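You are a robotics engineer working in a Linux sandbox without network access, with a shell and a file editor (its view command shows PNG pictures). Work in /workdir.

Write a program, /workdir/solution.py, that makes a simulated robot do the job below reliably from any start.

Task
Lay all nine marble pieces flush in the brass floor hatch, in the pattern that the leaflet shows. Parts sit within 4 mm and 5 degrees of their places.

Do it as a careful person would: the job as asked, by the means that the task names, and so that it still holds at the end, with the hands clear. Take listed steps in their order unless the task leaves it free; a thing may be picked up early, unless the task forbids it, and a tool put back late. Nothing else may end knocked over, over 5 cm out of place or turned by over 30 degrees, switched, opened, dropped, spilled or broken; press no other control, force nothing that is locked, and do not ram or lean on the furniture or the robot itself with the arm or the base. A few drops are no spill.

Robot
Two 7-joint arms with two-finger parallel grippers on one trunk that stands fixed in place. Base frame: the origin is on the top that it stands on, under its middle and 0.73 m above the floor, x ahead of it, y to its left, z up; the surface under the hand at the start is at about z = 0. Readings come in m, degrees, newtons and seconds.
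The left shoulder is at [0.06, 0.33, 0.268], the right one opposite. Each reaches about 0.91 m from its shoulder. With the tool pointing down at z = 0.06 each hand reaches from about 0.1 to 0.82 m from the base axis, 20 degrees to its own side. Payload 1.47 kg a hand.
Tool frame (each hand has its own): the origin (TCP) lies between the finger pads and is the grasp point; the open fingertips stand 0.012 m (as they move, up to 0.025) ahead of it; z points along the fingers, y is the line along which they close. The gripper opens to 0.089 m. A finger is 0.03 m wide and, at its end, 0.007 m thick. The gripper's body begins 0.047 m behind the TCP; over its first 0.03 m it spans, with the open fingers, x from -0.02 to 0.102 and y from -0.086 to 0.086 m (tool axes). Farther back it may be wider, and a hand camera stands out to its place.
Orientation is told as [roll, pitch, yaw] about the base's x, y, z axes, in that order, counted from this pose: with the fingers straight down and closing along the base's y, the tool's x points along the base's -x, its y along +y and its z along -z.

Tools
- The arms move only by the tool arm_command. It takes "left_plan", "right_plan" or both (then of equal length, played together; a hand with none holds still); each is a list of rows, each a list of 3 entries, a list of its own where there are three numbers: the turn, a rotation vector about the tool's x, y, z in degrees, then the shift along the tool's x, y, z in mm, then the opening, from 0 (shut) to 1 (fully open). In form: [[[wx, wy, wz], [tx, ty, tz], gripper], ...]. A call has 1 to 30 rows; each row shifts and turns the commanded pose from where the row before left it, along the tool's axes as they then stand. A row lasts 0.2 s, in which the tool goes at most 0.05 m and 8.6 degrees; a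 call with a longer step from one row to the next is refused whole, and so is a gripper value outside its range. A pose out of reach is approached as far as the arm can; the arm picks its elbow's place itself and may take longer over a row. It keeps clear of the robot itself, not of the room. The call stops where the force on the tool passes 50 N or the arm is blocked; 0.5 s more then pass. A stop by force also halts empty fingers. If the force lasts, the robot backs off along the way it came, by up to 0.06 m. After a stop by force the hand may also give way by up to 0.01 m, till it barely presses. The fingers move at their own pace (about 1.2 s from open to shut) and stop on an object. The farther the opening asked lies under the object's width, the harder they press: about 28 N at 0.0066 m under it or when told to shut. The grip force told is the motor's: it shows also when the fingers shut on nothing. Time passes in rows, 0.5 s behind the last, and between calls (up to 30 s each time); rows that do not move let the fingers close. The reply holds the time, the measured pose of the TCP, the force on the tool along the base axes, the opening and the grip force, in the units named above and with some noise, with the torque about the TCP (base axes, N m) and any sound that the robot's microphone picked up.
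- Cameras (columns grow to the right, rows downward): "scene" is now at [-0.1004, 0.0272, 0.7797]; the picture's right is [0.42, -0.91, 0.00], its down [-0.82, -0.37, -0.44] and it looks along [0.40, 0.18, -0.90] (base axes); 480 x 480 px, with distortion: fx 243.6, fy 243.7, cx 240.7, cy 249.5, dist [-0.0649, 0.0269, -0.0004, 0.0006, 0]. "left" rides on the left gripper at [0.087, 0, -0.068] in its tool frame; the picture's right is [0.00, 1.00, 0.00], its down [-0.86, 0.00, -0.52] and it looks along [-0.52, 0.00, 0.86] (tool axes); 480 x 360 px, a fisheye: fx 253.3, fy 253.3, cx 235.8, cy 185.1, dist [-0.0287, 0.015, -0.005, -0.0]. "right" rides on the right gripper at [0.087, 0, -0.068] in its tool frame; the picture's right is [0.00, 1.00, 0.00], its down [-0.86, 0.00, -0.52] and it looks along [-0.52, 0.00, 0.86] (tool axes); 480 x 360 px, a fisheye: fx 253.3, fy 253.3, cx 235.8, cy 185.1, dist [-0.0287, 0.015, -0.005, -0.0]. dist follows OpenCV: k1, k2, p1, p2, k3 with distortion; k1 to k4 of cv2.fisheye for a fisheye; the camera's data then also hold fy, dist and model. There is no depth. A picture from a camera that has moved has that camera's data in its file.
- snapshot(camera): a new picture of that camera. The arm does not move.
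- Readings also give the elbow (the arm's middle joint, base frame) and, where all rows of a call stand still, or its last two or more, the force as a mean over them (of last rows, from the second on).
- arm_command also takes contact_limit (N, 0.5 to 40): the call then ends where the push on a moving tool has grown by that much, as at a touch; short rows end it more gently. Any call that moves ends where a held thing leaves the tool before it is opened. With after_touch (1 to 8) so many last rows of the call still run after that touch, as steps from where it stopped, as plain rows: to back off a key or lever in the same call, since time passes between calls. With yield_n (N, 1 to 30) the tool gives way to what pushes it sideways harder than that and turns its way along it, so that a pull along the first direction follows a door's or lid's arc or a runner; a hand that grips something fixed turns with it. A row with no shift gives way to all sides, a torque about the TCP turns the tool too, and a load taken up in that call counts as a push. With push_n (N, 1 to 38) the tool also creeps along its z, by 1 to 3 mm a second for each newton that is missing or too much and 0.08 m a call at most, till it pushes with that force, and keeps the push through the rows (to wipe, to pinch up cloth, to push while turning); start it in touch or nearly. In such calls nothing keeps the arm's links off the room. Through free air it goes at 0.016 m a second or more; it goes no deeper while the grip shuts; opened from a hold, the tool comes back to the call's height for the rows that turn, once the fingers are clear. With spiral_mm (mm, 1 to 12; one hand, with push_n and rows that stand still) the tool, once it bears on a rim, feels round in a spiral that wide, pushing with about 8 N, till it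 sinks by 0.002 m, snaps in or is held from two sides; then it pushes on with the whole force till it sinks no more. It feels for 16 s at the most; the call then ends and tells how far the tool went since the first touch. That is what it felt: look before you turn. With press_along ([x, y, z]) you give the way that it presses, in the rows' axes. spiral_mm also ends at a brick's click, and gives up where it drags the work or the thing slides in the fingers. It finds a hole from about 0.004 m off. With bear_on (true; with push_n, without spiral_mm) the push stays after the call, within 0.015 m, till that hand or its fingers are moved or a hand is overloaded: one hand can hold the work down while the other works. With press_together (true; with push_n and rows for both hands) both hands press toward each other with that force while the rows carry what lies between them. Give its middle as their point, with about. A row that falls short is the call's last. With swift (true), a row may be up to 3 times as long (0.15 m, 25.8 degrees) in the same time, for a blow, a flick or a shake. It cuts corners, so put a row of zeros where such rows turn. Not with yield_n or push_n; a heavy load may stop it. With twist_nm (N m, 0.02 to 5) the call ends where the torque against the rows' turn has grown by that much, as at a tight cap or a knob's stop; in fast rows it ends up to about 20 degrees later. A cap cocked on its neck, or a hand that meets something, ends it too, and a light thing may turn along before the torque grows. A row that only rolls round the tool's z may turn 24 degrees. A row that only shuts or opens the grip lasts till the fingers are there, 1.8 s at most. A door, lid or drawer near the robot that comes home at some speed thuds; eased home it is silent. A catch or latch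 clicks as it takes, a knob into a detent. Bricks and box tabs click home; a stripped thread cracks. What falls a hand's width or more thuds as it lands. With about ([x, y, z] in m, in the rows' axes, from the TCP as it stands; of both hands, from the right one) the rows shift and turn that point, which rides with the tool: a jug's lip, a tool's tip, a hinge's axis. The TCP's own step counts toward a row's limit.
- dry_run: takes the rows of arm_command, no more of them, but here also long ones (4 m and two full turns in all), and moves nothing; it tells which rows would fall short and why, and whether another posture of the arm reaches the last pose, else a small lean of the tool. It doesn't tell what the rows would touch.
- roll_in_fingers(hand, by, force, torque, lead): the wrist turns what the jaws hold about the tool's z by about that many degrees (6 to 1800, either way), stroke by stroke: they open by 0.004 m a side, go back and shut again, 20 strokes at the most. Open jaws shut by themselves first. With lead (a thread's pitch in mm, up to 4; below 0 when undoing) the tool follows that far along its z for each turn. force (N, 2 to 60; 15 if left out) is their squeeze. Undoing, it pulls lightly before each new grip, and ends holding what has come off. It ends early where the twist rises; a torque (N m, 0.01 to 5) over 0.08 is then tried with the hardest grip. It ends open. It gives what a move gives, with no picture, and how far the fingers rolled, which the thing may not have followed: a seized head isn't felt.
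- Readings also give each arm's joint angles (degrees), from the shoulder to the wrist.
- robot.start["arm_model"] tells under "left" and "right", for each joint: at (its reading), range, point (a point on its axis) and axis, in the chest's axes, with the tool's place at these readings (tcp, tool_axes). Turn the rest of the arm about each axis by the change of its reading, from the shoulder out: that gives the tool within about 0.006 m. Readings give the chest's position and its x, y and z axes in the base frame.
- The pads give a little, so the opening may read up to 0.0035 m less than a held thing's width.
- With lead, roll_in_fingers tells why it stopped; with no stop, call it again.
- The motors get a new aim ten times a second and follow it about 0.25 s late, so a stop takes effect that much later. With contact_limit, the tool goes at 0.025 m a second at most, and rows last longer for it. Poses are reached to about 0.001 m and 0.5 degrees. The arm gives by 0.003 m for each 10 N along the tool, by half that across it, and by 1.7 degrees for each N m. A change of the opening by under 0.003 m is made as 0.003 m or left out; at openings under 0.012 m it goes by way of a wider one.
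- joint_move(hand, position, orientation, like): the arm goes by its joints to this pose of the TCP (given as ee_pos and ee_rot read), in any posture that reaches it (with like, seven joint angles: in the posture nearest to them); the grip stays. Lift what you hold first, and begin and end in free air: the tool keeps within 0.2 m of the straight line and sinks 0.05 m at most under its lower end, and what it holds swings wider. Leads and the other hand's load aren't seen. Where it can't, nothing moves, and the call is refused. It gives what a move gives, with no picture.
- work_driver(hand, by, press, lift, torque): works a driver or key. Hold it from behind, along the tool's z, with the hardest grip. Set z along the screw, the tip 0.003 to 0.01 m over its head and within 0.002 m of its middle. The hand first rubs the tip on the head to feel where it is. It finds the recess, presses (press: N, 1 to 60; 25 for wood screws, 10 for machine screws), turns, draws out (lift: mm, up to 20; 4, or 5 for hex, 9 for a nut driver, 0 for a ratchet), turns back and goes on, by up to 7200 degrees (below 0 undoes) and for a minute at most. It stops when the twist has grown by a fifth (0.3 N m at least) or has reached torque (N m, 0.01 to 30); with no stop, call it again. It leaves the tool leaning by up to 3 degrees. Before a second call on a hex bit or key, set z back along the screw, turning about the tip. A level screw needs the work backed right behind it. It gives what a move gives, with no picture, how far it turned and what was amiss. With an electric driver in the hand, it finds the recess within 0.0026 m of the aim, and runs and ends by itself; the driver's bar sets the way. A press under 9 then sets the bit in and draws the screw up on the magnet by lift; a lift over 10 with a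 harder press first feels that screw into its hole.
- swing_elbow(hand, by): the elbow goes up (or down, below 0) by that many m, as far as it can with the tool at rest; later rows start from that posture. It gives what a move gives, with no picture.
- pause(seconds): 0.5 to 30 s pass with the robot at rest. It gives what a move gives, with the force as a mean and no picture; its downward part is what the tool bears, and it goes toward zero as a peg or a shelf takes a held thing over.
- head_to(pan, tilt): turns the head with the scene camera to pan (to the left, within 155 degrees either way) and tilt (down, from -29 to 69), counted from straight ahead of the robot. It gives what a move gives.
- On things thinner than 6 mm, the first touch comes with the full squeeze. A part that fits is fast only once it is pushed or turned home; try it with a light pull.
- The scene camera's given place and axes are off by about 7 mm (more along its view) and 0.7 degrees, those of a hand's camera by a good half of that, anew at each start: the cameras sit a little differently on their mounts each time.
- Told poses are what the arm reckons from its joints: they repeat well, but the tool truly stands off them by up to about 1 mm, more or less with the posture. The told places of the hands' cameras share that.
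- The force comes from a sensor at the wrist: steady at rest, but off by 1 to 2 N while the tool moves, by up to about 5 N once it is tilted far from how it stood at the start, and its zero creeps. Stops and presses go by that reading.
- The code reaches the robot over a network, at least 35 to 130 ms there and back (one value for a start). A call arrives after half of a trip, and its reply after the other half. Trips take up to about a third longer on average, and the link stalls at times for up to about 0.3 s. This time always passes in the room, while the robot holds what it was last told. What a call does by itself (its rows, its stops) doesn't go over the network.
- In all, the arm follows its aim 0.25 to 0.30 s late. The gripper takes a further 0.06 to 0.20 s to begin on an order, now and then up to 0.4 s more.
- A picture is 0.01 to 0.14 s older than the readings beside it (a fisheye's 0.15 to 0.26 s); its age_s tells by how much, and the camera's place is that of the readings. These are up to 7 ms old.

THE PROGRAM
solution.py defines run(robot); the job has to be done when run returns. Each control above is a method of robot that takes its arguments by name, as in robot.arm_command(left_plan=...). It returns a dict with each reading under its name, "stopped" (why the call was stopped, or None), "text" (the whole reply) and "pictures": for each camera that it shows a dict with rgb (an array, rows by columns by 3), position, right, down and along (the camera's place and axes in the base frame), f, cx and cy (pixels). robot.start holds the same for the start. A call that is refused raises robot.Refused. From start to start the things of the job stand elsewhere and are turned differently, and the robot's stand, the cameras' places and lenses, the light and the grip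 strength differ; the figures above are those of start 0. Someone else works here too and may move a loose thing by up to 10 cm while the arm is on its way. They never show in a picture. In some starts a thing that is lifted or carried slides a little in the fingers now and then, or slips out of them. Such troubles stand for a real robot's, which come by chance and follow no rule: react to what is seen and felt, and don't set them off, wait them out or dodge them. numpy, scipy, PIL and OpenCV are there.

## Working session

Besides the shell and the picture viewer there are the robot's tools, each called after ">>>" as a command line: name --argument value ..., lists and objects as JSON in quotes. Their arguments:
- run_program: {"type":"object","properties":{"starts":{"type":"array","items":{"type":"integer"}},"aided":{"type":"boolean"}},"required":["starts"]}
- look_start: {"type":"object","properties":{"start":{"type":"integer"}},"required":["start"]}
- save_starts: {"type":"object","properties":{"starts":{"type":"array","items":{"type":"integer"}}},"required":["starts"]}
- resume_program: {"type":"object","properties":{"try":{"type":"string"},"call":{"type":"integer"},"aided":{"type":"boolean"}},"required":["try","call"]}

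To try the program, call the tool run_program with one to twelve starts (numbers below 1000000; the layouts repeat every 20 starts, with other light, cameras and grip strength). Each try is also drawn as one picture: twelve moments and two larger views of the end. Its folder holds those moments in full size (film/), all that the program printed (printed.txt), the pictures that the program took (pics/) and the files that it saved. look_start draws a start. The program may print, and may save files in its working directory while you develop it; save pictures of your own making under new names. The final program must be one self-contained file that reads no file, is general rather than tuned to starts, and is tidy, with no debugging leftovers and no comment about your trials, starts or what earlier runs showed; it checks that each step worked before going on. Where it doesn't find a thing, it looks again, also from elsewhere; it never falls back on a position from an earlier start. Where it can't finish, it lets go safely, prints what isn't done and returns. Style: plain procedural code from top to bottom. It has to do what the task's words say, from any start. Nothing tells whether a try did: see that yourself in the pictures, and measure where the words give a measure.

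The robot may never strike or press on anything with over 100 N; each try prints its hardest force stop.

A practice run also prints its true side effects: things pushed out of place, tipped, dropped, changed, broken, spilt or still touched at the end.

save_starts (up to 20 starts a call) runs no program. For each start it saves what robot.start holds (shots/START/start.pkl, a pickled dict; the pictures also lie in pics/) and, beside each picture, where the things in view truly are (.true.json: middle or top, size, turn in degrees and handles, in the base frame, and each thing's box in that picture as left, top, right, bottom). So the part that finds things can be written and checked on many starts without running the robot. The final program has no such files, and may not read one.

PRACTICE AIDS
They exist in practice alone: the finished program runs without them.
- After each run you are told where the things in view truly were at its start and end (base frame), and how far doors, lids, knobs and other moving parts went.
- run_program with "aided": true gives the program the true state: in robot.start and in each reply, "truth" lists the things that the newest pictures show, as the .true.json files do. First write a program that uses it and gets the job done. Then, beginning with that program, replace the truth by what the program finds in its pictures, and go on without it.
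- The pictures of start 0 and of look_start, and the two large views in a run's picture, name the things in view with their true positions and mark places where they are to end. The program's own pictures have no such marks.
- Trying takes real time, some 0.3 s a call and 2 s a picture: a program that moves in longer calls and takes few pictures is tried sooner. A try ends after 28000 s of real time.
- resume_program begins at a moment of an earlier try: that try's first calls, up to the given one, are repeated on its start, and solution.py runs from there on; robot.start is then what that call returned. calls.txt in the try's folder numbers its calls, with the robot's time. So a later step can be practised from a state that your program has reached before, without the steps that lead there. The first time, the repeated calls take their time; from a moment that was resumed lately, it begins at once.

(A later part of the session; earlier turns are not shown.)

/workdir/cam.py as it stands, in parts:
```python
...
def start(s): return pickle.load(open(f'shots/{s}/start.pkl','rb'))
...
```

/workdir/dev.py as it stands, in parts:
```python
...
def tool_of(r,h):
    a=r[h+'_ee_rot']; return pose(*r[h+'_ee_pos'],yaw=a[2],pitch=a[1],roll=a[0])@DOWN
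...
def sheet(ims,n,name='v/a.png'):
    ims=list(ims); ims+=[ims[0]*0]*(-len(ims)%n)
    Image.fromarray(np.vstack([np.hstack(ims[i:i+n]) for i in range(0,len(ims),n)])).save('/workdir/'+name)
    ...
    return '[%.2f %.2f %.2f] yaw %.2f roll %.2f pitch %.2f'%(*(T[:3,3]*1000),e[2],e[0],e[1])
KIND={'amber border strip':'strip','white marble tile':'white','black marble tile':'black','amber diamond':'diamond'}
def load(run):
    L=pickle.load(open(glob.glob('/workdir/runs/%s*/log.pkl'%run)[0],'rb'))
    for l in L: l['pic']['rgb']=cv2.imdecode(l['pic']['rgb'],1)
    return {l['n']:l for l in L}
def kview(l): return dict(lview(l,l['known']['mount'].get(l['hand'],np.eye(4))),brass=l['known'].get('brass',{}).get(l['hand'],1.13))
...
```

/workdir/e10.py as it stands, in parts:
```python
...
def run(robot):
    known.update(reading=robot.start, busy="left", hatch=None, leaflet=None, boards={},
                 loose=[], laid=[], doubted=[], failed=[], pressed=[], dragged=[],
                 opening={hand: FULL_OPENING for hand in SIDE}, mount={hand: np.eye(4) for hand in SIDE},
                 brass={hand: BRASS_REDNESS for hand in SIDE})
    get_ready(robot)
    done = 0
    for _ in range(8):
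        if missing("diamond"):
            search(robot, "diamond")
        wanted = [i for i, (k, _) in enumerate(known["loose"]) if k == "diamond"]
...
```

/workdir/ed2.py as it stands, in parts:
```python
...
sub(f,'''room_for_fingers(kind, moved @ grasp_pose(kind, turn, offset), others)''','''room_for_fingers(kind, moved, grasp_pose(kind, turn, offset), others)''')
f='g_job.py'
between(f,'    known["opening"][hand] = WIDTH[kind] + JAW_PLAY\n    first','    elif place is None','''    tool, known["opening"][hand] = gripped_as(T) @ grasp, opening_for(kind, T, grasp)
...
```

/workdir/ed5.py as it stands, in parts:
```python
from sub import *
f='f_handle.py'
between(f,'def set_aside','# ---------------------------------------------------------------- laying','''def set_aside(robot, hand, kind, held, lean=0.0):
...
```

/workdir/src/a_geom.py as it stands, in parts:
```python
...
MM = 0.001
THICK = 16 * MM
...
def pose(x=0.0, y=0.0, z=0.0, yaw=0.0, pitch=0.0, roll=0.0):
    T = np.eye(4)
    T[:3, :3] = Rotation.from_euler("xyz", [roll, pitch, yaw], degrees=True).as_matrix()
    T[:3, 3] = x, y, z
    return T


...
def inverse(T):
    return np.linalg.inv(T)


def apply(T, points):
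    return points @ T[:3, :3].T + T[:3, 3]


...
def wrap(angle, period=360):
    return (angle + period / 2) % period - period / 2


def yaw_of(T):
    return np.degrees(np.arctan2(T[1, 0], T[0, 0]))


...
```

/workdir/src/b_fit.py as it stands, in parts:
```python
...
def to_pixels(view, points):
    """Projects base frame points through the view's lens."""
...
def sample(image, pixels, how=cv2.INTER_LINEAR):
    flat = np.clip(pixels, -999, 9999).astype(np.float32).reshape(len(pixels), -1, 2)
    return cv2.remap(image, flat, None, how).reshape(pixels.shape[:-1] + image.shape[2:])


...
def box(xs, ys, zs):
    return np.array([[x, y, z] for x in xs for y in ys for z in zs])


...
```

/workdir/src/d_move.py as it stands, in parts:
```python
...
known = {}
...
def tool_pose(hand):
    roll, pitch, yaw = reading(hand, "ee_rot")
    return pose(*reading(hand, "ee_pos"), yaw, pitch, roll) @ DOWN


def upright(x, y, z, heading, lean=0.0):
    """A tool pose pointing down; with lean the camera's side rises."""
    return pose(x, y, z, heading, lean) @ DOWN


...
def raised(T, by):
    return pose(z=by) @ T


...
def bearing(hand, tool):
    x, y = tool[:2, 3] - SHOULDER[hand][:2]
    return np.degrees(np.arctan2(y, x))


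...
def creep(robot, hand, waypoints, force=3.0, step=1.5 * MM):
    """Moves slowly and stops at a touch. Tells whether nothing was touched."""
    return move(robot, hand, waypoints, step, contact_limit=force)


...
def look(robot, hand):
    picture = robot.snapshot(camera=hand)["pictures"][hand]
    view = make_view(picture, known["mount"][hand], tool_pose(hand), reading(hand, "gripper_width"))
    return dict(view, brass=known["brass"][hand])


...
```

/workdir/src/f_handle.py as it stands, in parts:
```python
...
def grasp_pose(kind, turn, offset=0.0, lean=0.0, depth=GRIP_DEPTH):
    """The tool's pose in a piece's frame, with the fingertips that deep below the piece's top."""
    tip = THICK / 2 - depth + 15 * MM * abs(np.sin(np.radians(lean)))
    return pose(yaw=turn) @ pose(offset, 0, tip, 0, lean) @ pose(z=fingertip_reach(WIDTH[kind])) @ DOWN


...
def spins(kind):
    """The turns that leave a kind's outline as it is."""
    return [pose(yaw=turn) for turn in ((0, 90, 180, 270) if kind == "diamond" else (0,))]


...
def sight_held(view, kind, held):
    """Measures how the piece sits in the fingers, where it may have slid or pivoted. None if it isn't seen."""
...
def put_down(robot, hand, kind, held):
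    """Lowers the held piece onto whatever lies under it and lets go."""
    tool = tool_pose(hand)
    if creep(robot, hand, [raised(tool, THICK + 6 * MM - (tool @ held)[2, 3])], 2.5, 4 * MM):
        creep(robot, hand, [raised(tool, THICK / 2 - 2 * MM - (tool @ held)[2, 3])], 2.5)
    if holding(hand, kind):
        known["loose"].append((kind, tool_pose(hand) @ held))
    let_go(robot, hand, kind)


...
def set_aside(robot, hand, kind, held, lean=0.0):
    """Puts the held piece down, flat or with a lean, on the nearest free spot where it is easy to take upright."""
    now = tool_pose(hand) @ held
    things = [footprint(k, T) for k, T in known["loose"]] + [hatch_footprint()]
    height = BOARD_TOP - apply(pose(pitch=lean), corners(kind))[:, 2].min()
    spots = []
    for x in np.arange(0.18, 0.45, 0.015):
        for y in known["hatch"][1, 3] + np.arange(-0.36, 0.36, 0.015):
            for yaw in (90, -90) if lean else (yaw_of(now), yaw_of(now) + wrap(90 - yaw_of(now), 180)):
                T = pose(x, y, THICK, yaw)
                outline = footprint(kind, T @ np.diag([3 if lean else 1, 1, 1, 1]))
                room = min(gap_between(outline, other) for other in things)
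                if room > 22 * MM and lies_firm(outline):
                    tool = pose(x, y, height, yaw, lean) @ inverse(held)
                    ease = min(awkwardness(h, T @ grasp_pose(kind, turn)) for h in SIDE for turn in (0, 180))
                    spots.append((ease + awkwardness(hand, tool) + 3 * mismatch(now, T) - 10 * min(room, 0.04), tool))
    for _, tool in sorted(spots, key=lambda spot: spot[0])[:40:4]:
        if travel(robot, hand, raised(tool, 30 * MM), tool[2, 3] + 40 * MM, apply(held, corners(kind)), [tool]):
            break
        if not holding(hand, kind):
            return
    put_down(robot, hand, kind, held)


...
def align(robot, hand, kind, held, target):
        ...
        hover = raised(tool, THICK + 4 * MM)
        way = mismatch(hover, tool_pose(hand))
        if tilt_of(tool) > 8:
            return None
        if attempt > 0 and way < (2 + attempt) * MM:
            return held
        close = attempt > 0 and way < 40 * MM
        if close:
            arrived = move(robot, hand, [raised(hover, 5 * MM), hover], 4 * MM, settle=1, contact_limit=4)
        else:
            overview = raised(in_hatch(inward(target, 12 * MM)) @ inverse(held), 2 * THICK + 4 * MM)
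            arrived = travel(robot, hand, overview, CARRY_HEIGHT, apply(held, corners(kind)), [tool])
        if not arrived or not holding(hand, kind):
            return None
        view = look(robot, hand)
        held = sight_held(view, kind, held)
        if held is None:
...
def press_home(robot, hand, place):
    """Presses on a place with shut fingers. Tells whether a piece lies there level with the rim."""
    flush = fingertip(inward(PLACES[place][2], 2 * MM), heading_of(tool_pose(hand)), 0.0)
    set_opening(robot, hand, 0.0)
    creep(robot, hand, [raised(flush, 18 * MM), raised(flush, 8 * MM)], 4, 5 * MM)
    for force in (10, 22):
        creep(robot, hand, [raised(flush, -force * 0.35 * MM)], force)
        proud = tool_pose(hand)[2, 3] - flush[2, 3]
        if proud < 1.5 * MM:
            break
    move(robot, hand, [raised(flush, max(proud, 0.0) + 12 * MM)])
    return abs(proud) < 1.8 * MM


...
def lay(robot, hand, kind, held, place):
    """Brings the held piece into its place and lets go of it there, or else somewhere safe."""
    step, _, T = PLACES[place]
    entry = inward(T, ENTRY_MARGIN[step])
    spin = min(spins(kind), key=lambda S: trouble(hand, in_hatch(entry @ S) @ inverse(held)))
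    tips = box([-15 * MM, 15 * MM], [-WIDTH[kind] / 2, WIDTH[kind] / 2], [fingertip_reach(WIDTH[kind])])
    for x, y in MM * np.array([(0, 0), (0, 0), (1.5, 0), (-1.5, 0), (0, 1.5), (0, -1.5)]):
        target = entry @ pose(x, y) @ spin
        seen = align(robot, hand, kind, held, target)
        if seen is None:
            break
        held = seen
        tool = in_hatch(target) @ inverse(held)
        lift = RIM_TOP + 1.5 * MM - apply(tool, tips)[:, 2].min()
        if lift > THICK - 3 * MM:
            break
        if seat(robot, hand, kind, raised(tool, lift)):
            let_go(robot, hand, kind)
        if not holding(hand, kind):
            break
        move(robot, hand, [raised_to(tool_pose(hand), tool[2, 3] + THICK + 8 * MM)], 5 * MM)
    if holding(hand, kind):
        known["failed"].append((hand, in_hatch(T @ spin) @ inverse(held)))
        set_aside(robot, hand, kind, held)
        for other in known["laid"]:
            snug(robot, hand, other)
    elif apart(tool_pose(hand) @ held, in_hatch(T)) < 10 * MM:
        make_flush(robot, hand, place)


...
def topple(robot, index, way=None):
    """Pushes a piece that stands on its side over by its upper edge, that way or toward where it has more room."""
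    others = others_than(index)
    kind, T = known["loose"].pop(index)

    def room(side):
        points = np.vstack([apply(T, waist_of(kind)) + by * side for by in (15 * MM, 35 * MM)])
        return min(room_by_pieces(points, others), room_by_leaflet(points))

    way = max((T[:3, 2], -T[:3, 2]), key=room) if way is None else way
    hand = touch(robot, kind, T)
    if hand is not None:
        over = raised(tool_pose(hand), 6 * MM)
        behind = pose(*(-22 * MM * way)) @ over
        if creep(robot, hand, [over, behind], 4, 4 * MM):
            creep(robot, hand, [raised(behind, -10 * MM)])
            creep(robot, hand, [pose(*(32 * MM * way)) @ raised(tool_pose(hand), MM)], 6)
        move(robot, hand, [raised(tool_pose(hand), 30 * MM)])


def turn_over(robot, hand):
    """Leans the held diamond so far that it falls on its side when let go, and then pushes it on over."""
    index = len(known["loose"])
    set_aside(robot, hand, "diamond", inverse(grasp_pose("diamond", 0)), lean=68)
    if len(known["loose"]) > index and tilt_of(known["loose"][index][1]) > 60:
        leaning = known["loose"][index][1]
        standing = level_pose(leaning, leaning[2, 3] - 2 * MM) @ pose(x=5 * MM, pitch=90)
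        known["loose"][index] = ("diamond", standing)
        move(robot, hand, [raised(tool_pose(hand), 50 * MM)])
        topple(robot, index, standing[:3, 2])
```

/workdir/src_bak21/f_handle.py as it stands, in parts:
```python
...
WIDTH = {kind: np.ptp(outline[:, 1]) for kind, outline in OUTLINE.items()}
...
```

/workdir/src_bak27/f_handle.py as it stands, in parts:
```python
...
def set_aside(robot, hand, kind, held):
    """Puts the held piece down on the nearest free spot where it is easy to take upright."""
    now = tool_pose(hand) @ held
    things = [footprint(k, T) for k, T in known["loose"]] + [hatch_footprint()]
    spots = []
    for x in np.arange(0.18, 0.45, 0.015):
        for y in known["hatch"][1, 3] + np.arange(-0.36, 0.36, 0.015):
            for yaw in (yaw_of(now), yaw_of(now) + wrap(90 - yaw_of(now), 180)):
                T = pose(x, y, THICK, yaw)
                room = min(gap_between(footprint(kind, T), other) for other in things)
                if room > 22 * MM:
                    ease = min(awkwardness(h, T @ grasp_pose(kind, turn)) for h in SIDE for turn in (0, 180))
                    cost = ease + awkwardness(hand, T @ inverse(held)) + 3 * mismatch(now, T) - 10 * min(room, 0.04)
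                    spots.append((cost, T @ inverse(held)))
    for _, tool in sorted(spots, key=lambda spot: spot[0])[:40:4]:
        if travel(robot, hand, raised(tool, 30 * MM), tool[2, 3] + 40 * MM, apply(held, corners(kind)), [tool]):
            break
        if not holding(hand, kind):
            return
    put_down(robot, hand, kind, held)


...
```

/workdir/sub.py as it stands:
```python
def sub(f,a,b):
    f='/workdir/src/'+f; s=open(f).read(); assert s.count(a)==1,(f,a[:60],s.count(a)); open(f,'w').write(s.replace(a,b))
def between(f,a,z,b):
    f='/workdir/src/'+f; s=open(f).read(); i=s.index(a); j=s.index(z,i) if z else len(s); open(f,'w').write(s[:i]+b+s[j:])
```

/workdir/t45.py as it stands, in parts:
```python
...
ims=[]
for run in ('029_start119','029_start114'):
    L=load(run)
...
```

```bash
cd /workdir && cat > t46.py <<'E'
from dev import *
ims=[]
for run,ns in (('029_start119',(73,123,173,223,68,118,168,218)),):
    L=load(run)
    for n in ns:
        l=L[n]; t=[t for t in l['truth'] if t['name']=='amber diamond'][0]
        v=kview(l); u=to_pixels(v,np.array(t['centre'])).astype(int)
        im=l['pic']['rgb'][u[1]-36:u[1]+36,u[0]-36:u[0]+36].astype(np.float32)
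        im=cv2.resize(im,None,fx=6,fy=6,interpolation=cv2.INTER_CUBIC)
        g=im[...,0]; lo,hi=np.percentile(g[100:330,100:330],[3,97])
        im=np.clip((g-lo*0.7)/(hi*1.1-lo*0.7),0,1)*255
        im=np.dstack([im]*3).astype(np.uint8).copy()
        cv2.putText(im,'%d t%d'%(n,t['tilt']),(4,16),0,0.6,(255,255,0),2)
        ims.append(im)
        print(n,t['tilt'],np.round(l['pic']['rgb'][u[1]-32:u[1]+2,u[0]-5:u[0]+15,0].mean(1)).astype(int).tolist())
sheet(ims,4)
E
python3 t46.py
```

```text
73 0 [42, 43, 47, 50, 52, 56, 57, 58, 58, 58, 58, 57, 57, 57, 57, 55, 55, 55, 54, 55, 55, 55, 56, 56, 71, 75, 74, 71, 70, 71, 70, 70, 69, 68]
123 180 [42, 44, 45, 42, 47, 49, 49, 49, 49, 48, 48, 49, 49, 49, 48, 49, 49, 48, 48, 49, 48, 47, 47, 50, 55, 56, 56, 59, 61, 62, 60, 60, 60, 59]
173 0 [47, 48, 52, 51, 51, 55, 56, 56, 56, 55, 54, 54, 54, 54, 54, 54, 54, 54, 52, 52, 52, 52, 51, 51, 64, 68, 68, 68, 67, 65, 65, 64, 63, 62]
223 180 [47, 52, 47, 48, 52, 53, 53, 52, 52, 52, 52, 52, 52, 52, 52, 52, 52, 51, 51, 51, 51, 51, 54, 62, 64, 64, 64, 64, 64, 64, 64, 64, 63, 62]
68 0 [26, 26, 25, 23, 22, 21, 20, 20, 21, 26, 31, 33, 35, 36, 35, 36, 36, 36, 36, 36, 37, 66, 88, 95, 95, 95, 95, 95, 95, 95, 94, 94, 94, 94]
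118 180 [24, 23, 23, 22, 21, 21, 22, 24, 23, 27, 30, 30, 30, 31, 31, 32, 33, 33, 33, 39, 64, 70, 73, 77, 78, 79, 79, 79, 79, 79, 79, 79, 80, 79]
168 0 [28, 27, 26, 26, 25, 24, 24, 25, 27, 31, 35, 37, 38, 37, 38, 39, 39, 39, 39, 38, 39, 61, 91, 97, 98, 98, 97, 96, 96, 95, 95, 94, 94, 93]
218 180 [26, 25, 23, 23, 22, 22, 22, 23, 25, 26, 29, 30, 30, 31, 32, 33, 33, 34, 34, 34, 40, 52, 65, 65, 79, 86, 85, 84, 84, 84, 84, 83, 83, 82]
```

View /workdir/v/a.png

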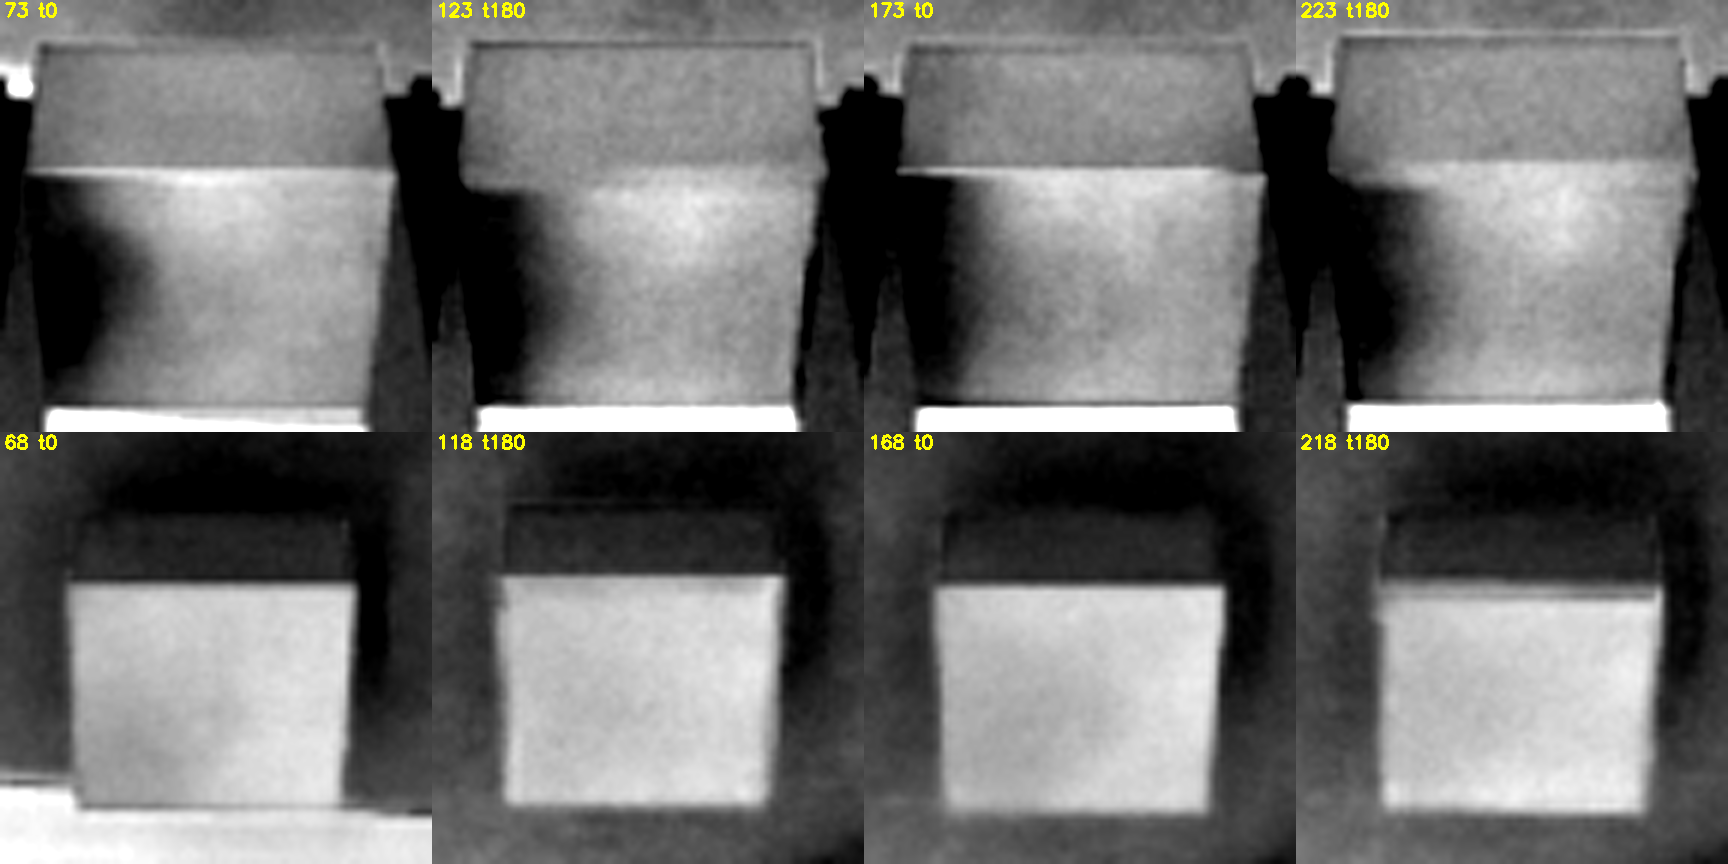

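```bash
cd /workdir && cat > t47.py <<'E'
from dev import *
import os
S=[]
for f in sorted(glob.glob('runs/02[1-9]*/log.pkl'))+sorted(glob.glob('runs/01[5-9]*/log.pkl'))+sorted(glob.glob('runs/020*/log.pkl')):
    run=f.split('/')[1]
    try: L=pickle.load(open(f,'rb'))
    except Exception as e: print(run,e); continue
    for l in L:
        if l['hand']=='scene' or l['tag'] not in ('align','heldlook','pick'): continue
        h=l['hand']; w=l['r'][h+'_gripper_width']
        tr=[t for t in (l['truth'] or []) if t['name']=='amber diamond']
        if not tr: continue
        t=tr[0]; tool=tool_of(l['r'],h)
        d=np.linalg.norm(np.array(t['centre'])-tool[:3,3])
        if (l['tag']!='pick' and d<0.035) or (l['tag']=='pick' and d<0.15 and np.hypot(*(np.array(t['centre'])-tool[:3,3])[:2])<0.01):
            S.append(dict(l,run=run,t=t,d=d))
print(len(S), len({s['run'] for s in S}), sum(s['t']['tilt']>150 for s in S))
pickle.dump(S,open('dia.pkl','wb'))
E
time python3 t47.py
```

```text
435 69 12
real	0m4.720s
user	0m2.563s
sys	0m1.684s
```

```bash
cd /workdir && cat > t48.py <<'E'
from dev import *
S=pickle.load(open('dia.pkl','rb'))
out=[]
for l in S:
    if l['tag']=='pick': continue
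    l['pic']['rgb']=cv2.imdecode(l['pic']['rgb'],1)
    try: v=kview(l)
    except Exception as e: continue
    held=sight_held(v,'diamond',inverse(grasp_pose('diamond',0)))
    if held is None: print(l['run'],l['n'],'none'); continue
    T=v['tool']@held
    # near side = toward camera
    c=apply(inverse(T),v['pose'][:3,3]); s=np.sign(c[0])
    ys=np.linspace(-10,10,41)*MM
    a=to_pixels(v,apply(T,np.column_stack([0*ys+s*13*MM,ys,0*ys+8*MM])))
    off=np.arange(-10,10.01,0.5)
    g=a[:,None]+np.column_stack([0*off,off])
    col=np.sqrt(np.maximum(sample(v['image'],g,cv2.INTER_CUBIC),0)+10)
    out.append((l['run'],l['n'],l['t']['tilt'],col,v['f']))
pickle.dump(out,open('dia2.pkl','wb'))
E
time python3 t48.py; cat > t49.py <<'E'
from dev import *
out=pickle.load(open('dia2.pkl','rb'))
out.sort(key=lambda o:-o[2])
seen=set(); ims=[]
for run,n,t,col,f in out:
    if t<150 and run in seen: continue
    if t<150: seen.add(run)
    g=col.sum(2).T; g=(g-g.mean())/max(g.std(),0.5)*45+128
    im=np.dstack([cv2.resize(g.clip(0,255),(164,164),interpolation=cv2.INTER_CUBIC).clip(0,255).astype(np.uint8)]*3).copy()
    cv2.putText(im,'%s %d t%d'%(run.replace('_start','_'),n,t),(2,12),0,0.4,(255,255,0),1); ims.append(im)
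sheet(ims[:80],10)
E
python3 t49.py
```

```text
real	0m8.401s
user	0m15.901s
sys	0m0.345s
```

View /workdir/v/a.png

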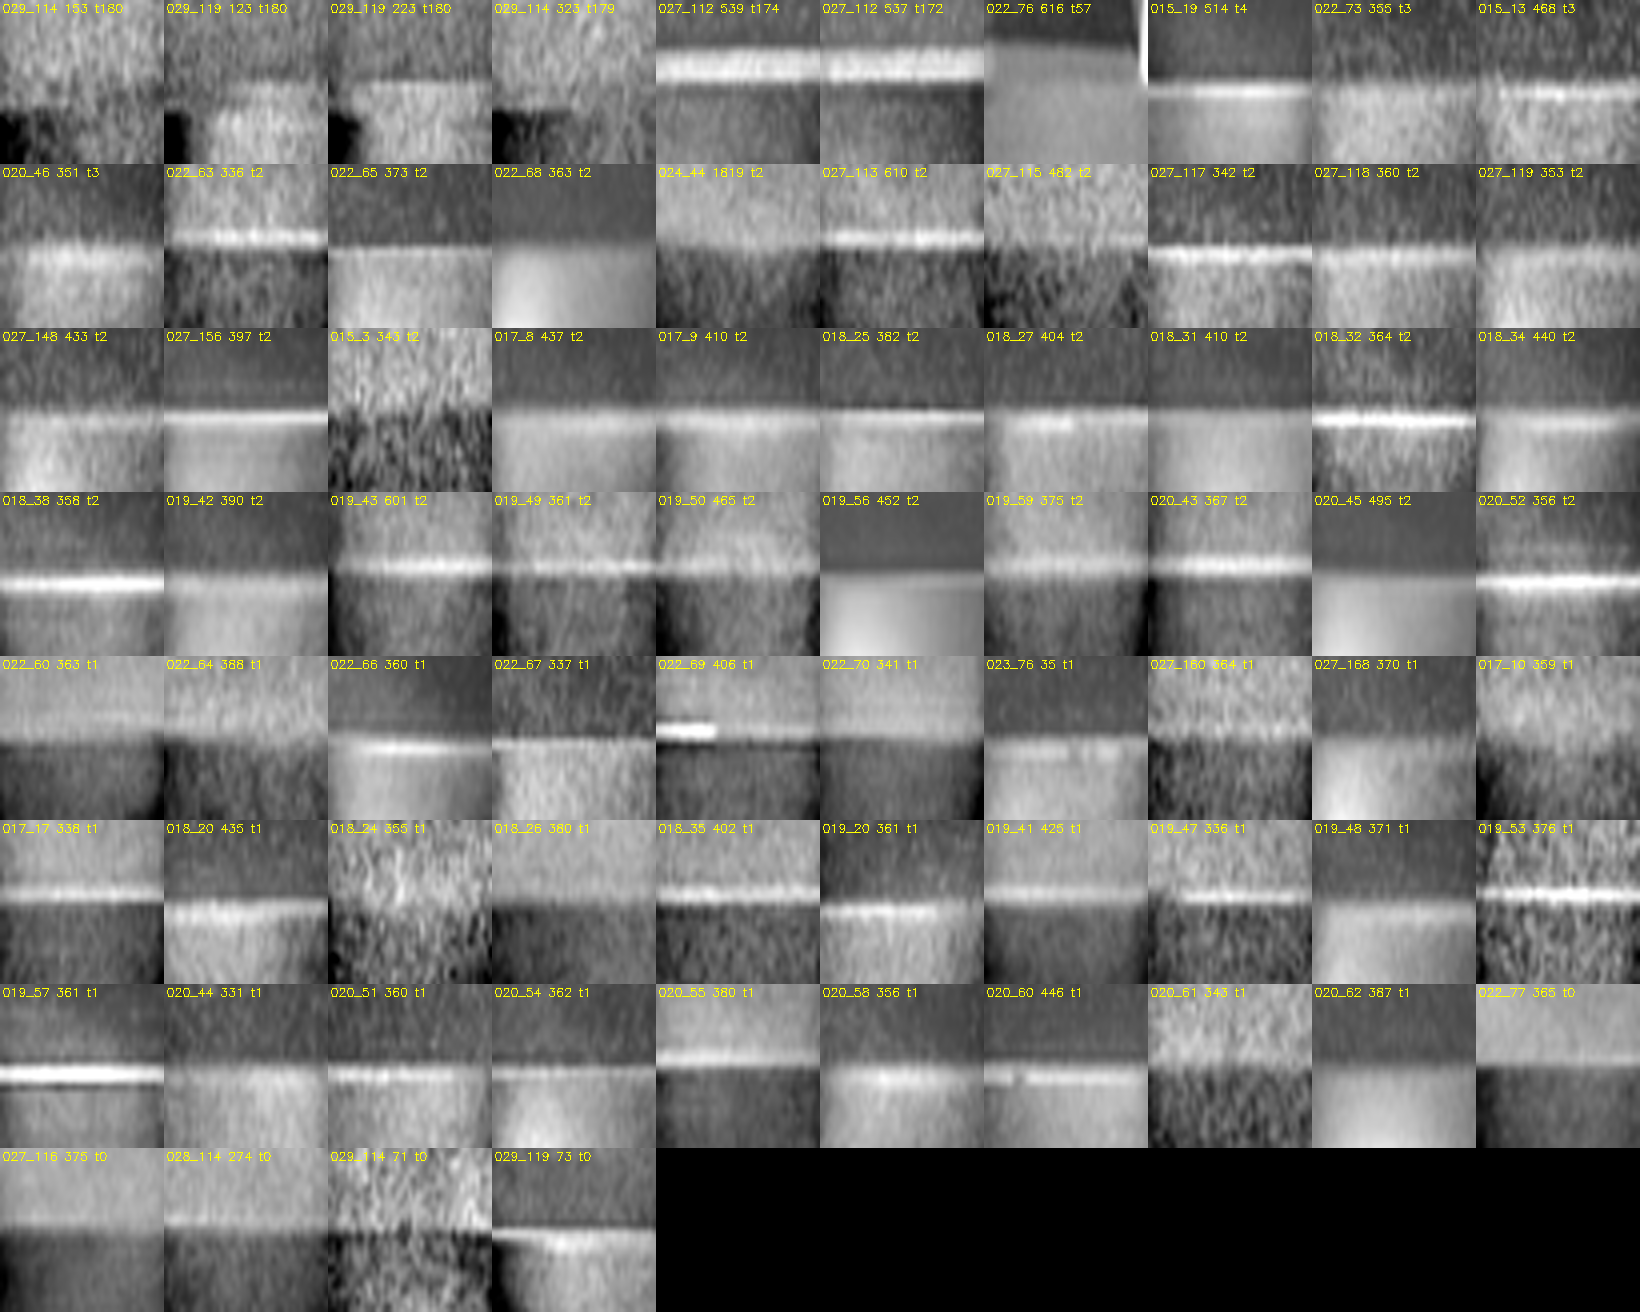

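```bash
cd /workdir && cat > t49.py <<'E'
from dev import *
out=pickle.load(open('dia2.pkl','rb'))
R=[]
for run,n,t,col,f in out:
    if 10<t<150: continue
    g=col.sum(2)  # 41 x 41 (along, across)
    g=g[:40].reshape(5,8,-1).mean(1)
    G=g[:,3:]-g[:,:-3]
    G=G-np.median(G,1,keepdims=True)
    E=np.sqrt((G**2).mean(0))
    best=[]
    for k in (8,9):
        best.append(np.minimum(E[k:],E[:-k]).max())
    b=max(best); fl=np.median(E)
    R.append(((b-fl)/(E.max()-fl),b,fl,E.max(),run,n,t))
R.sort(reverse=True)
for r in R[:30]: print('%.2f second %.2f floor %.2f max %.2f'%r[:4],*r[4:])
print(len(R))
for r in R:
    if r[-1]>150: print('F %.2f second %.2f floor %.2f max %.2f'%r[:4],*r[4:])
E
python3 t49.py
```

```text
0.93 second 0.79 floor 0.24 max 0.83 029_start119 123 180
0.89 second 3.62 floor 0.34 max 4.04 027_start112 539 174
0.65 second 1.52 floor 0.23 max 2.21 018_start34 438 0
0.60 second 0.93 floor 0.19 max 1.42 029_start119 223 180
0.59 second 1.51 floor 0.23 max 2.39 019_start59 373 0
0.59 second 1.42 floor 0.31 max 2.21 027_start148 442 1
0.57 second 2.66 floor 0.29 max 4.45 027_start112 537 172
0.53 second 1.61 floor 0.25 max 2.82 019_start42 388 0
0.49 second 1.42 floor 0.36 max 2.51 017_start8 435 0
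0.49 second 1.12 floor 0.26 max 2.01 019_start59 375 2
0.49 second 0.90 floor 0.29 max 1.54 027_start119 351 0
0.48 second 1.42 floor 0.20 max 2.76 018_start34 440 2
0.46 second 1.61 floor 0.29 max 3.14 018_start38 356 0
0.46 second 1.52 floor 0.32 max 2.92 027_start118 358 0
0.46 second 0.75 floor 0.30 max 1.29 020_start46 349 0
0.44 second 1.02 floor 0.27 max 1.97 020_start46 351 3
0.44 second 1.10 floor 0.31 max 2.10 020_start58 354 0
0.42 second 1.03 floor 0.28 max 2.07 027_start168 368 0
0.41 second 1.33 floor 0.27 max 2.83 019_start48 369 0
0.41 second 1.33 floor 0.18 max 2.97 017_start9 408 0
0.41 second 1.15 floor 0.17 max 2.56 020_start43 367 2
0.41 second 1.02 floor 0.30 max 2.08 022_start73 353 1
0.40 second 1.62 floor 0.32 max 3.58 018_start38 358 2
0.39 second 1.26 floor 0.22 max 2.90 017_start9 410 2
0.39 second 0.78 floor 0.32 max 1.51 029_start114 153 180
0.38 second 1.15 floor 0.37 max 2.39 027_start148 453 1
0.38 second 1.25 floor 0.29 max 2.80 027_start148 420 0
0.37 second 0.82 floor 0.11 max 2.02 019_start41 423 0
0.37 second 0.52 floor 0.35 max 0.82 017_start10 359 1
0.37 second 1.16 floor 0.22 max 2.80 020_start58 356 1
158
F 0.93 second 0.79 floor 0.24 max 0.83 029_start119 123 180
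F 0.89 second 3.62 floor 0.34 max 4.04 027_start112 539 174
F 0.60 second 0.93 floor 0.19 max 1.42 029_start119 223 180
F 0.57 second 2.66 floor 0.29 max 4.45 027_start112 537 172
F 0.39 second 0.78 floor 0.32 max 1.51 029_start114 153 180
F 0.19 second 0.77 floor 0.34 max 2.61 029_start114 323 179
```

```bash
cd /workdir && cat > t50.py <<'E'
from dev import *
from scipy.special import ndtr
out=pickle.load(open('dia2.pkl','rb'))
off=np.arange(-10,10.01,0.5)
def misfit(g,w):
    best=np.inf
    for s in (0.4,0.7,1.0):
        for o in np.arange(-5,3,0.25):
            A=np.column_stack([off*0+1,off,np.maximum(off-o-w,0),ndtr((off-o)/s),ndtr((off-o-w)/s)])
            best=min(best,np.linalg.lstsq(A,g,rcond=None)[1].sum())
    return best
R=[]
for run,n,t,col,f in out:
    if 10<t<150: continue
    g=col[:40].reshape(4,10,-1,3).mean(1).transpose(1,0,2).reshape(len(off),-1)
    m=[misfit(g,w) for w in (1.1,4.2)]
    R.append((m[0]/m[1],*m,run,n,t))
R.sort(reverse=True)
for r in R[:16]: print('%.2f thin %.2f wide %.2f'%r[:3],*r[3:])
print(len(R),np.percentile([r[0] for r in R],[10,50,90]))
E
python3 t50.py
```

```text
3.44 thin 7.63 wide 2.22 029_start114 323 179
3.13 thin 13.18 wide 4.21 027_start112 539 174
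2.73 thin 6.94 wide 2.55 029_start114 153 180
2.55 thin 3.37 wide 1.32 029_start119 223 180
2.54 thin 8.98 wide 3.54 027_start112 537 172
2.34 thin 2.38 wide 1.02 029_start119 123 180
1.04 thin 2.57 wide 2.48 015_start3 343 2
1.02 thin 1.77 wide 1.73 022_start64 386 0
0.96 thin 2.08 wide 2.16 022_start73 353 1
0.93 thin 2.16 wide 2.33 027_start115 482 2
0.91 thin 2.20 wide 2.41 017_start8 435 0
0.91 thin 4.00 wide 4.41 029_start114 71 0
0.90 thin 0.93 wide 1.04 022_start60 361 0
0.88 thin 1.68 wide 1.91 018_start24 353 0
0.86 thin 3.52 wide 4.08 015_start3 351 1
0.85 thin 1.76 wide 2.08 017_start10 359 1
158 [0.19277327 0.37204103 0.84523724]
```

```bash
cd /workdir && python3 - <<'E'
import pickle,glob,numpy as np
s=pickle.load(open(sorted(glob.glob('shots/*/start.pkl'))[0],'rb'))
m=s['arm_model']['left']
print(m.keys() if hasattr(m,'keys') else type(m))
for k,v in m.items(): 
    if isinstance(v,list) and v and isinstance(v[0],dict):
        for j in v: print(j)
    else: print(k,v)
E
W=330 ./q 029 114 72 135 | grep -E "dry|creep|set_aside" | cut -c1-330 | head -50 | sed -e 's/hand would fall short//' -e 's/(1 is at the shoulder)//' -e 's/no clear posture reaches the last pose from here/NCP/' | cut -c1-200
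```

```text
dict_keys(['at', 'range', 'point', 'axis', 'slides', 'tcp', 'tool_axes'])
at [-71.79, -13.96, -1.25, 128.08, -0.3, 65.87, 107.19]
range [[-175.0, 175.0], [-116.0, 118.0], [-175.0, 175.0], [-3.0, 181.0], [-175.0, 175.0], [-95.0, 178.0], [-175.0, 175.0]]
point [[0.06, 0.33, 0.0], [0.06, 0.33, 0.0], [0.0379, 0.2628, 0.2844], [0.0527, 0.3116, 0.297], [0.1537, 0.6407, 0.2278], [0.1537, 0.6407, 0.2278], [0.1761, 0.7134, 0.1308]]
axis [[0.0, 0.0, -1.0], [-0.9499, 0.3125, 0.0], [0.0754, 0.2292, -0.9705], [-0.9563, 0.2922, -0.0053], [-0.2688, -0.8722, 0.4086], [-0.9557, 0.2943, -0.0005], [-0.0005, -0.0001, 1.0]]
slides [False, False, False, False, False, False, False]
tcp [0.1762, 0.7134, -0.0189]
tool_axes [[-1.0, -0.0013, -0.0005], [-0.0013, 1.0, 0.0001], [0.0005, 0.0001, -1.0]]
   #72 dry left : row 6, 7, 8 (row 6: the arm would meet the robot's body; short by 0.018 m and 13.0 degrees; NCP; it does with the tool turned b
   #73 dry left : row 8, 9, 10 (row 8: the arm would meet the robot's body; short by 0.031 m and 16.0 degrees; NCP; it does with the tool turned 
   #74 dry left : row 7, 8, 9, 10 (row 7: the arm would meet the robot's body; short by 0.026 m and 18.0 degrees; NCP; it does with the tool turn
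   #75 dry left : row 9, 10, 11, 12 (row 9: joint 4 at its end ; short by 0.03 m and 15.0 degrees; NCP; it does with the to
   #76 dry left : row 9, 10, 11, 12, 13 (row 9: the arm would meet the robot's body; short by 0.008 m and 5.0 degrees; NCP; it does with the tool
   #77 dry left : row 11, 12, 13, 14, 15 (row 11: the arm would meet the robot's body; short by 0.014 m and 7.0 degrees; NCP; it does with the to
   #78 dry left : row 6, 7, 8 (row 6: the arm would meet the robot's body; short by 0.027 m and 16.0 degrees; NCP; it does with the tool turned b
   #79 dry left : row 8, 9, 10 (row 8: the arm would meet the robot's body; short by 0.031 m and 16.0 degrees; NCP; it does with the tool turned 
   #80 dry left : row 7, 8, 9, 10 (row 7: the arm would meet the robot's body; short by 0.035 m and 21.0 degrees; NCP; it does with the tool turn
   #81 dry left : row 8, 9, 10, 11, 12 (row 8: the arm would meet the robot's body; short by 0.015 m and 7.0 degrees; NCP; it does with the tool 
   #82 dry left : row 9, 10, 11, 12, 13 (row 9: the arm would meet the robot's body; short by 0.01 m and 6.0 degrees; NCP; it does with the tool 
   #83 dry left : row 11, 12, 13, 14, 15 (row 11: the arm would meet the robot's body; short by 0.014 m and 7.0 degrees; NCP; it does with the to
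   #84 dry left : row 6, 7, 8 (row 6: the arm would meet the robot's body; short by 0.036 m and 20.0 degrees; NCP; it does with the tool turned b
   #85 dry left : row 9, 10, 11 (row 9: the arm would meet the robot's body; short by 0.052 m and 24.0 degrees; NCP; it does with the tool turned
   #86 dry left : row 6, 7, 8, 9, 10 (row 6: the arm would meet the robot's body; short by 0.006 m and 3.0 degrees; NCP; it does with the tool tu
   #87 dry left : row 9, 10, 11, 12, 13 (row 9: the arm would meet the robot's body; short by 0.008 m and 4.0 degrees; NCP; it does with the tool
   #88 dry left : row 10, 11, 12, 13 (row 10: the arm would meet the robot's body; short by 0.079 m and 0.0 degrees; NCP; it does with the tool t
   #89 dry left : row 13, 14, 15, 16 (row 13: the arm would meet the robot's body; short by 0.071 m and 0.0 degrees; NCP; it does with the tool t
   #90 dry left : row 5, 6, 7, 8 (row 5: the arm would meet the robot's body; short by 0.006 m and 3.0 degrees; NCP; it does with the tool turned
   #91 dry left : row 8, 9, 10, 11 (row 8: joint 4 at its end ; short by 0.007 m and 3.0 degrees; NCP; it does with the too
   #92 dry left : row 7, 8, 9, 10 (row 7: the arm would meet the robot's body; short by 0.04 m and 19.0 degrees; NCP; it does with the tool turne
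   #93 dry left : row 9, 10, 11, 12, 13 (row 9: joint 4 at its end ; short by 0.005 m and 2.0 degrees; NCP; it does with th
   #94 dry left : row 10, 11, 12, 13 (row 10: the arm would meet the robot's body; short by 0.036 m and 0.0 degrees; NCP; it does with the tool t
   #95 dry left : row 13, 14, 15, 16 (row 13: the arm would meet the robot's body; short by 0.036 m and 0.0 degrees; NCP; it does with the tool t
   #96 dry left : row 6, 7, 8 (row 6: the arm would meet the robot's body; short by 0.044 m and 19.0 degrees; NCP; it does with the tool turned b
   #97 dry left : row 8, 9, 10, 11 (row 8: joint 4 at its end ; short by 0.016 m and 6.0 degrees; NCP; it does with the too
   #98 dry left : row 7, 8, 9, 10 (row 7: joint 2, 4 at its end ; short by 0.019 m and 9.0 degrees; NCP; it does with the t
   #99 dry left : row 9, 10, 11, 12, 13 (row 9: joint 2, 4 at its end ; short by 0.006 m and 2.0 degrees; NCP; it does with
   #100 dry left : row 10, 11, 12, 13 (row 10: the arm would meet the robot's body; short by 0.025 m and 0.0 degrees; NCP; it does with the tool t
   #101 dry left : row 13, 14, 15, 16 (row 13: the arm would meet the robot's body; short by 0.037 m and 0.0 degrees; NCP; it does with the tool t
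   #102 dry left : row 6, 7, 8 (row 6: the arm would meet the robot's body; short by 0.006 m and 2.0 degrees; NCP; it does with the tool turned by
   #103 dry left : row 8, 9, 10, 11 (row 8: the arm would meet the robot's body; short by 0.039 m and 15.0 degrees; NCP; it does with the tool tur
   #104 dry left : row 9, 10 (row 9: the arm would meet the robot's body; short by 0.018 m and 0.0 degrees; NCP; it does with the tool turned by [
   #105 dry left : row 9, 10, 11, 12, 13 (row 9: joint 2, 4 at its end ; short by 0.005 m and 2.0 degrees; NCP; it does with
   #106 dry left : row 12, 13 (row 12: the arm would meet the robot's body; short by 0.017 m and 0.0 degrees; NCP; it does with the tool turned by
   #107 dry left : row 15, 16 (row 15: the arm would meet the robot's body; short by 0.017 m and 0.0 degrees; NCP; it does with the tool turned by
   #108 dry left : row 6, 7, 8 (row 6: the arm would meet the robot's body; short by 0.033 m and 17.0 degrees; NCP; it does with the tool turned b
   #109 dry left : row 9, 10, 11 (row 9: the arm would meet the robot's body; short by 0.047 m and 22.0 degrees; NCP; it does with the tool turned
   #110 dry left : row 7, 8, 9, 10 (row 7: the arm would meet the robot's body; short by 0.03 m and 16.0 degrees; NCP; it does with the tool turne
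   #111 dry left : row 10, 11, 12, 13 (row 10: joint 4 at its end ; short by 0.048 m and 23.0 degrees; NCP; it does with the
   #112 dry left : row 10, 11, 12, 13 (row 10: the arm would meet the robot's body; short by 0.048 m and 0.0 degrees; NCP; it does with the tool t
   #113 dry left : row 13, 14, 15, 16 (row 13: the arm would meet the robot's body; short by 0.05 m and 0.0 degrees; NCP; it does with the tool tu
   #114 dry left : row 6, 7, 8 (row 6: the arm would meet the robot's body; short by 0.028 m and 14.0 degrees; NCP; it does with the tool turned b
   #115 dry left : row 9, 10, 11 (row 9: joint 4 at its end ; short by 0.05 m and 22.0 degrees; NCP; it does with the tool t
   #116 dry left : row 7, 8, 9, 10 (row 7: the arm would meet the robot's body; short by 0.042 m and 20.0 degrees; NCP; it does with the tool turn
   #117 dry left : row 10, 11, 12, 13 (row 10: joint 2, 4 at its end ; short by 0.048 m and 21.0 degrees; NCP; it does with 
   #118 dry left : row 10, 11, 12, 13 (row 10: the arm would meet the robot's body; short by 0.012 m and 0.0 degrees; NCP; it does with the tool t
   #119 dry left : row 13, 14, 15, 16 (row 13: the arm would meet the robot's body; short by 0.012 m and 0.0 degrees; NCP; it does with the tool t
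#122 creep (left, ([195.5 209.5 31.0|y90.8 r0.8 p67.9]), 2.5, 0.004) -> True [-148.8 31.1 8.1|y93.1 r0.8 p67.9] w0.0264[-0.6, 0.3, 0.2]
#123 creep (left, ([195.5 209.5 15.0|y90.8 r0.8 p67.9]), 2.5) -> False [-149.1 31.3 6.0|y93.3 r0.7 p67.6] w0.0264[-0.4, 0.4, 0.1]
```

```bash
cd /workdir && cp -r src src_bak29 && cat > ed6.py <<'E'
from sub import *
sub('f_handle.py','''    tool = tool_pose(hand)
    if creep(robot, hand, [raised(tool, THICK + 6 * MM - (tool @ held)[2, 3])], 2.5, 4 * MM):
        creep(robot, hand, [raised(tool, THICK / 2 - 2 * MM - (tool @ held)[2, 3])], 2.5)
''','''    tool = tool_pose(hand)
    creep(robot, hand, [raised(tool, THICK / 2 - 2 * MM - (tool @ held)[2, 3])], 2.5)
''')
sub('f_handle.py','''    """Puts the held piece down, flat or with a lean, on the nearest free spot where it is easy to take upright."""
''','''    """Puts the held piece down on the nearest free spot where it is easy to take upright.

    A lean is made across the arm, which keeps the wrist's joints well above the table.
    """
''')
sub('f_handle.py','''            for yaw in (90, -90) if lean else (yaw_of(now), yaw_of(now) + wrap(90 - yaw_of(now), 180)):
''','''            across = bearing(hand, pose(x, y)) + np.array([90, -90])
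            for yaw in across if lean else (yaw_of(now), yaw_of(now) + wrap(90 - yaw_of(now), 180)):
''')
sub('f_handle.py','raised(flush, 8 * MM)], 4, 5 * MM)','raised(flush, 8 * MM)], 4, 3 * MM)')
sub('f_handle.py','[raised(hover, 5 * MM), hover], 4 * MM, settle=1','[raised(hover, 5 * MM), hover], 3 * MM, settle=1')
sub('f_handle.py','[over, behind], 4, 4 * MM)','[over, behind], 4, 3 * MM)')
sub('f_handle.py','''def turn_over(robot, hand):
    """Leans the held diamond so far that it falls on its side when let go, and then pushes it on over."""
    index = len(known["loose"])
''','''def upside_down(view, held):
    """Whether the held diamond turns up its underside, where the edges have a wide bevel instead of a fine one."""
    held = sight_held(view, "diamond", held)
    if held is None:
        return False
    facing = max((held @ S for S in spins("diamond")), key=lambda T: T[0, 0])
    edge = view["tool"] @ facing @ pose(WIDTH["diamond"] / 2, 0, THICK / 2, pitch=45)
    across = np.linspace(-4.4, 4.4, 41)
    pixels = to_pixels(view, apply(edge, MM * box(across, np.linspace(-10, 10, 40), [0])).reshape(41, 4, 10, 3))
    profiles = np.sqrt(np.maximum(sample(view["image"], pixels, cv2.INTER_CUBIC), 0) + 10).mean(2).reshape(41, -1)

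    def misfit(bevel, start, blur):
        steps = [np.tanh((across - at) / blur) for at in (start, start + bevel)]
        shading = [np.ones(41), across, np.minimum(across - start, 0)]
        return np.linalg.lstsq(np.column_stack(steps + shading), profiles, rcond=None)[1].sum()

    fine, wide = (min(misfit(bevel, start, blur) for start in np.arange(-3, 1.5, 0.1) for blur in (0.2, 0.35, 0.5))
                  for bevel in (0.5, 1.8))
    return fine > 1.5 * wide


def turn_over(robot, hand):
    """Leans the held diamond so far that it falls on its side when let go, and then pushes it on over."""
    known["turn-overs"] += 1
    index = len(known["loose"])
''')
sub('g_job.py','''        set_aside(robot, hand, kind, held)
    else:
        lay(''','''        set_aside(robot, hand, kind, held)
    elif kind == "diamond" and known["turn-overs"] < 4 and upside_down(look(robot, hand), held):
        turn_over(robot, hand)
    else:
        lay(''')
E
PYTHONPATH=. python3 ed6.py && sed -i 's/known\["turn-overs"\]/known["turnovers"]/' src/*.py && sed -i 's/pressed=\[\], dragged=\[\],/pressed=[], dragged=[], turnovers=0,/' src/g_job.py e10.py && grep -n "turnovers" src/*.py && cat > t51.py <<'E'
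from dev import *
import re
src=open('src/f_handle.py').read()
f=src[src.index('def upside_down'):src.index('def turn_over')].replace('return fine > 1.5 * wide','return fine/wide')
exec(f)
S=pickle.load(open('dia.pkl','rb'))
R=[]
for l in S:
    if l['tag']=='pick' or 10<l['t']['tilt']<150: continue
    l['pic']['rgb']=cv2.imdecode(l['pic']['rgb'],1)
    v=kview(l)
    R.append((upside_down(v,inverse(grasp_pose('diamond',90))),l['run'],l['n'],l['t']['tilt']))
R.sort(reverse=True)
for r in R[:12]: print('%.2f'%r[0],*r[1:])
E
time python3 t51.py; cat watch.py | head -30
```

```text
src/f_handle.py:516:    known["turnovers"] += 1
src/g_job.py:42:    elif kind == "diamond" and known["turnovers"] < 4 and upside_down(look(robot, hand), held):
src/g_job.py:100:                 loose=[], laid=[], doubted=[], failed=[], pressed=[], dragged=[], turnovers=0,
5.85 027_start112 539 174
4.35 027_start112 537 172
3.54 029_start114 323 179
2.74 029_start114 153 180
2.49 029_start119 223 180
2.16 029_start119 123 180
1.77 022_start73 353 1
1.38 017_start8 435 0
1.24 020_start58 354 0
1.19 020_start46 349 0
1.12 022_start64 386 0
1.00 022_start73 355 3

_H=lambda:_d(inverse(in_hatch(np.eye(4)))@tool_pose(known['busy']))
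_WATCH=[('spot_hatch',lambda:_d([known['hatch'],known['leaflet']])),('calibrate',lambda:_d([known['mount'],known['hatch'],known['leaflet']])),('note_pieces',lambda:_d(known['loose'])),
 ('sight_piece',lambda:_d(_PF[0])),('pick',None),('sight_held',None),('follow_hatch',lambda:_d(known['hatch'])),('best_plan',None),('lay',lambda:_d(known['laid'])),('set_aside',lambda:_d(known['loose'][-1:])),
 ('seat',None),('press_home',None),('snug',None),('search',None),('inspect',lambda:_d(known['laid'])),
 ('creep',lambda:_H()+' w%.4f'%reading(known['busy'],'gripper_width')+str(reading(known['busy'],'wrist_force'))),('drag_clear',None),('unwind',lambda:str([reading(h,'joint angles') for h in SIDE])+str([reading(h,'ee_pos') for h in SIDE])),('topple',None),('touch',None),('best_drag',None),('raise_elbow',lambda:str(reading(known['busy'],'joint angles'))),('advance',lambda:'='*20)]
_PF=[None]; _fp=fit_piece
def fit_piece(*a,**k):
    _PF[0]=_fp(*a,**k); return _PF[0]
_wr=wrench
def wrench(h):
    w=_wr(h); print('      w',_H(),np.round(w,2).tolist()); return w
real	0m10.508s
user	0m19.833s
sys	0m0.384s
```

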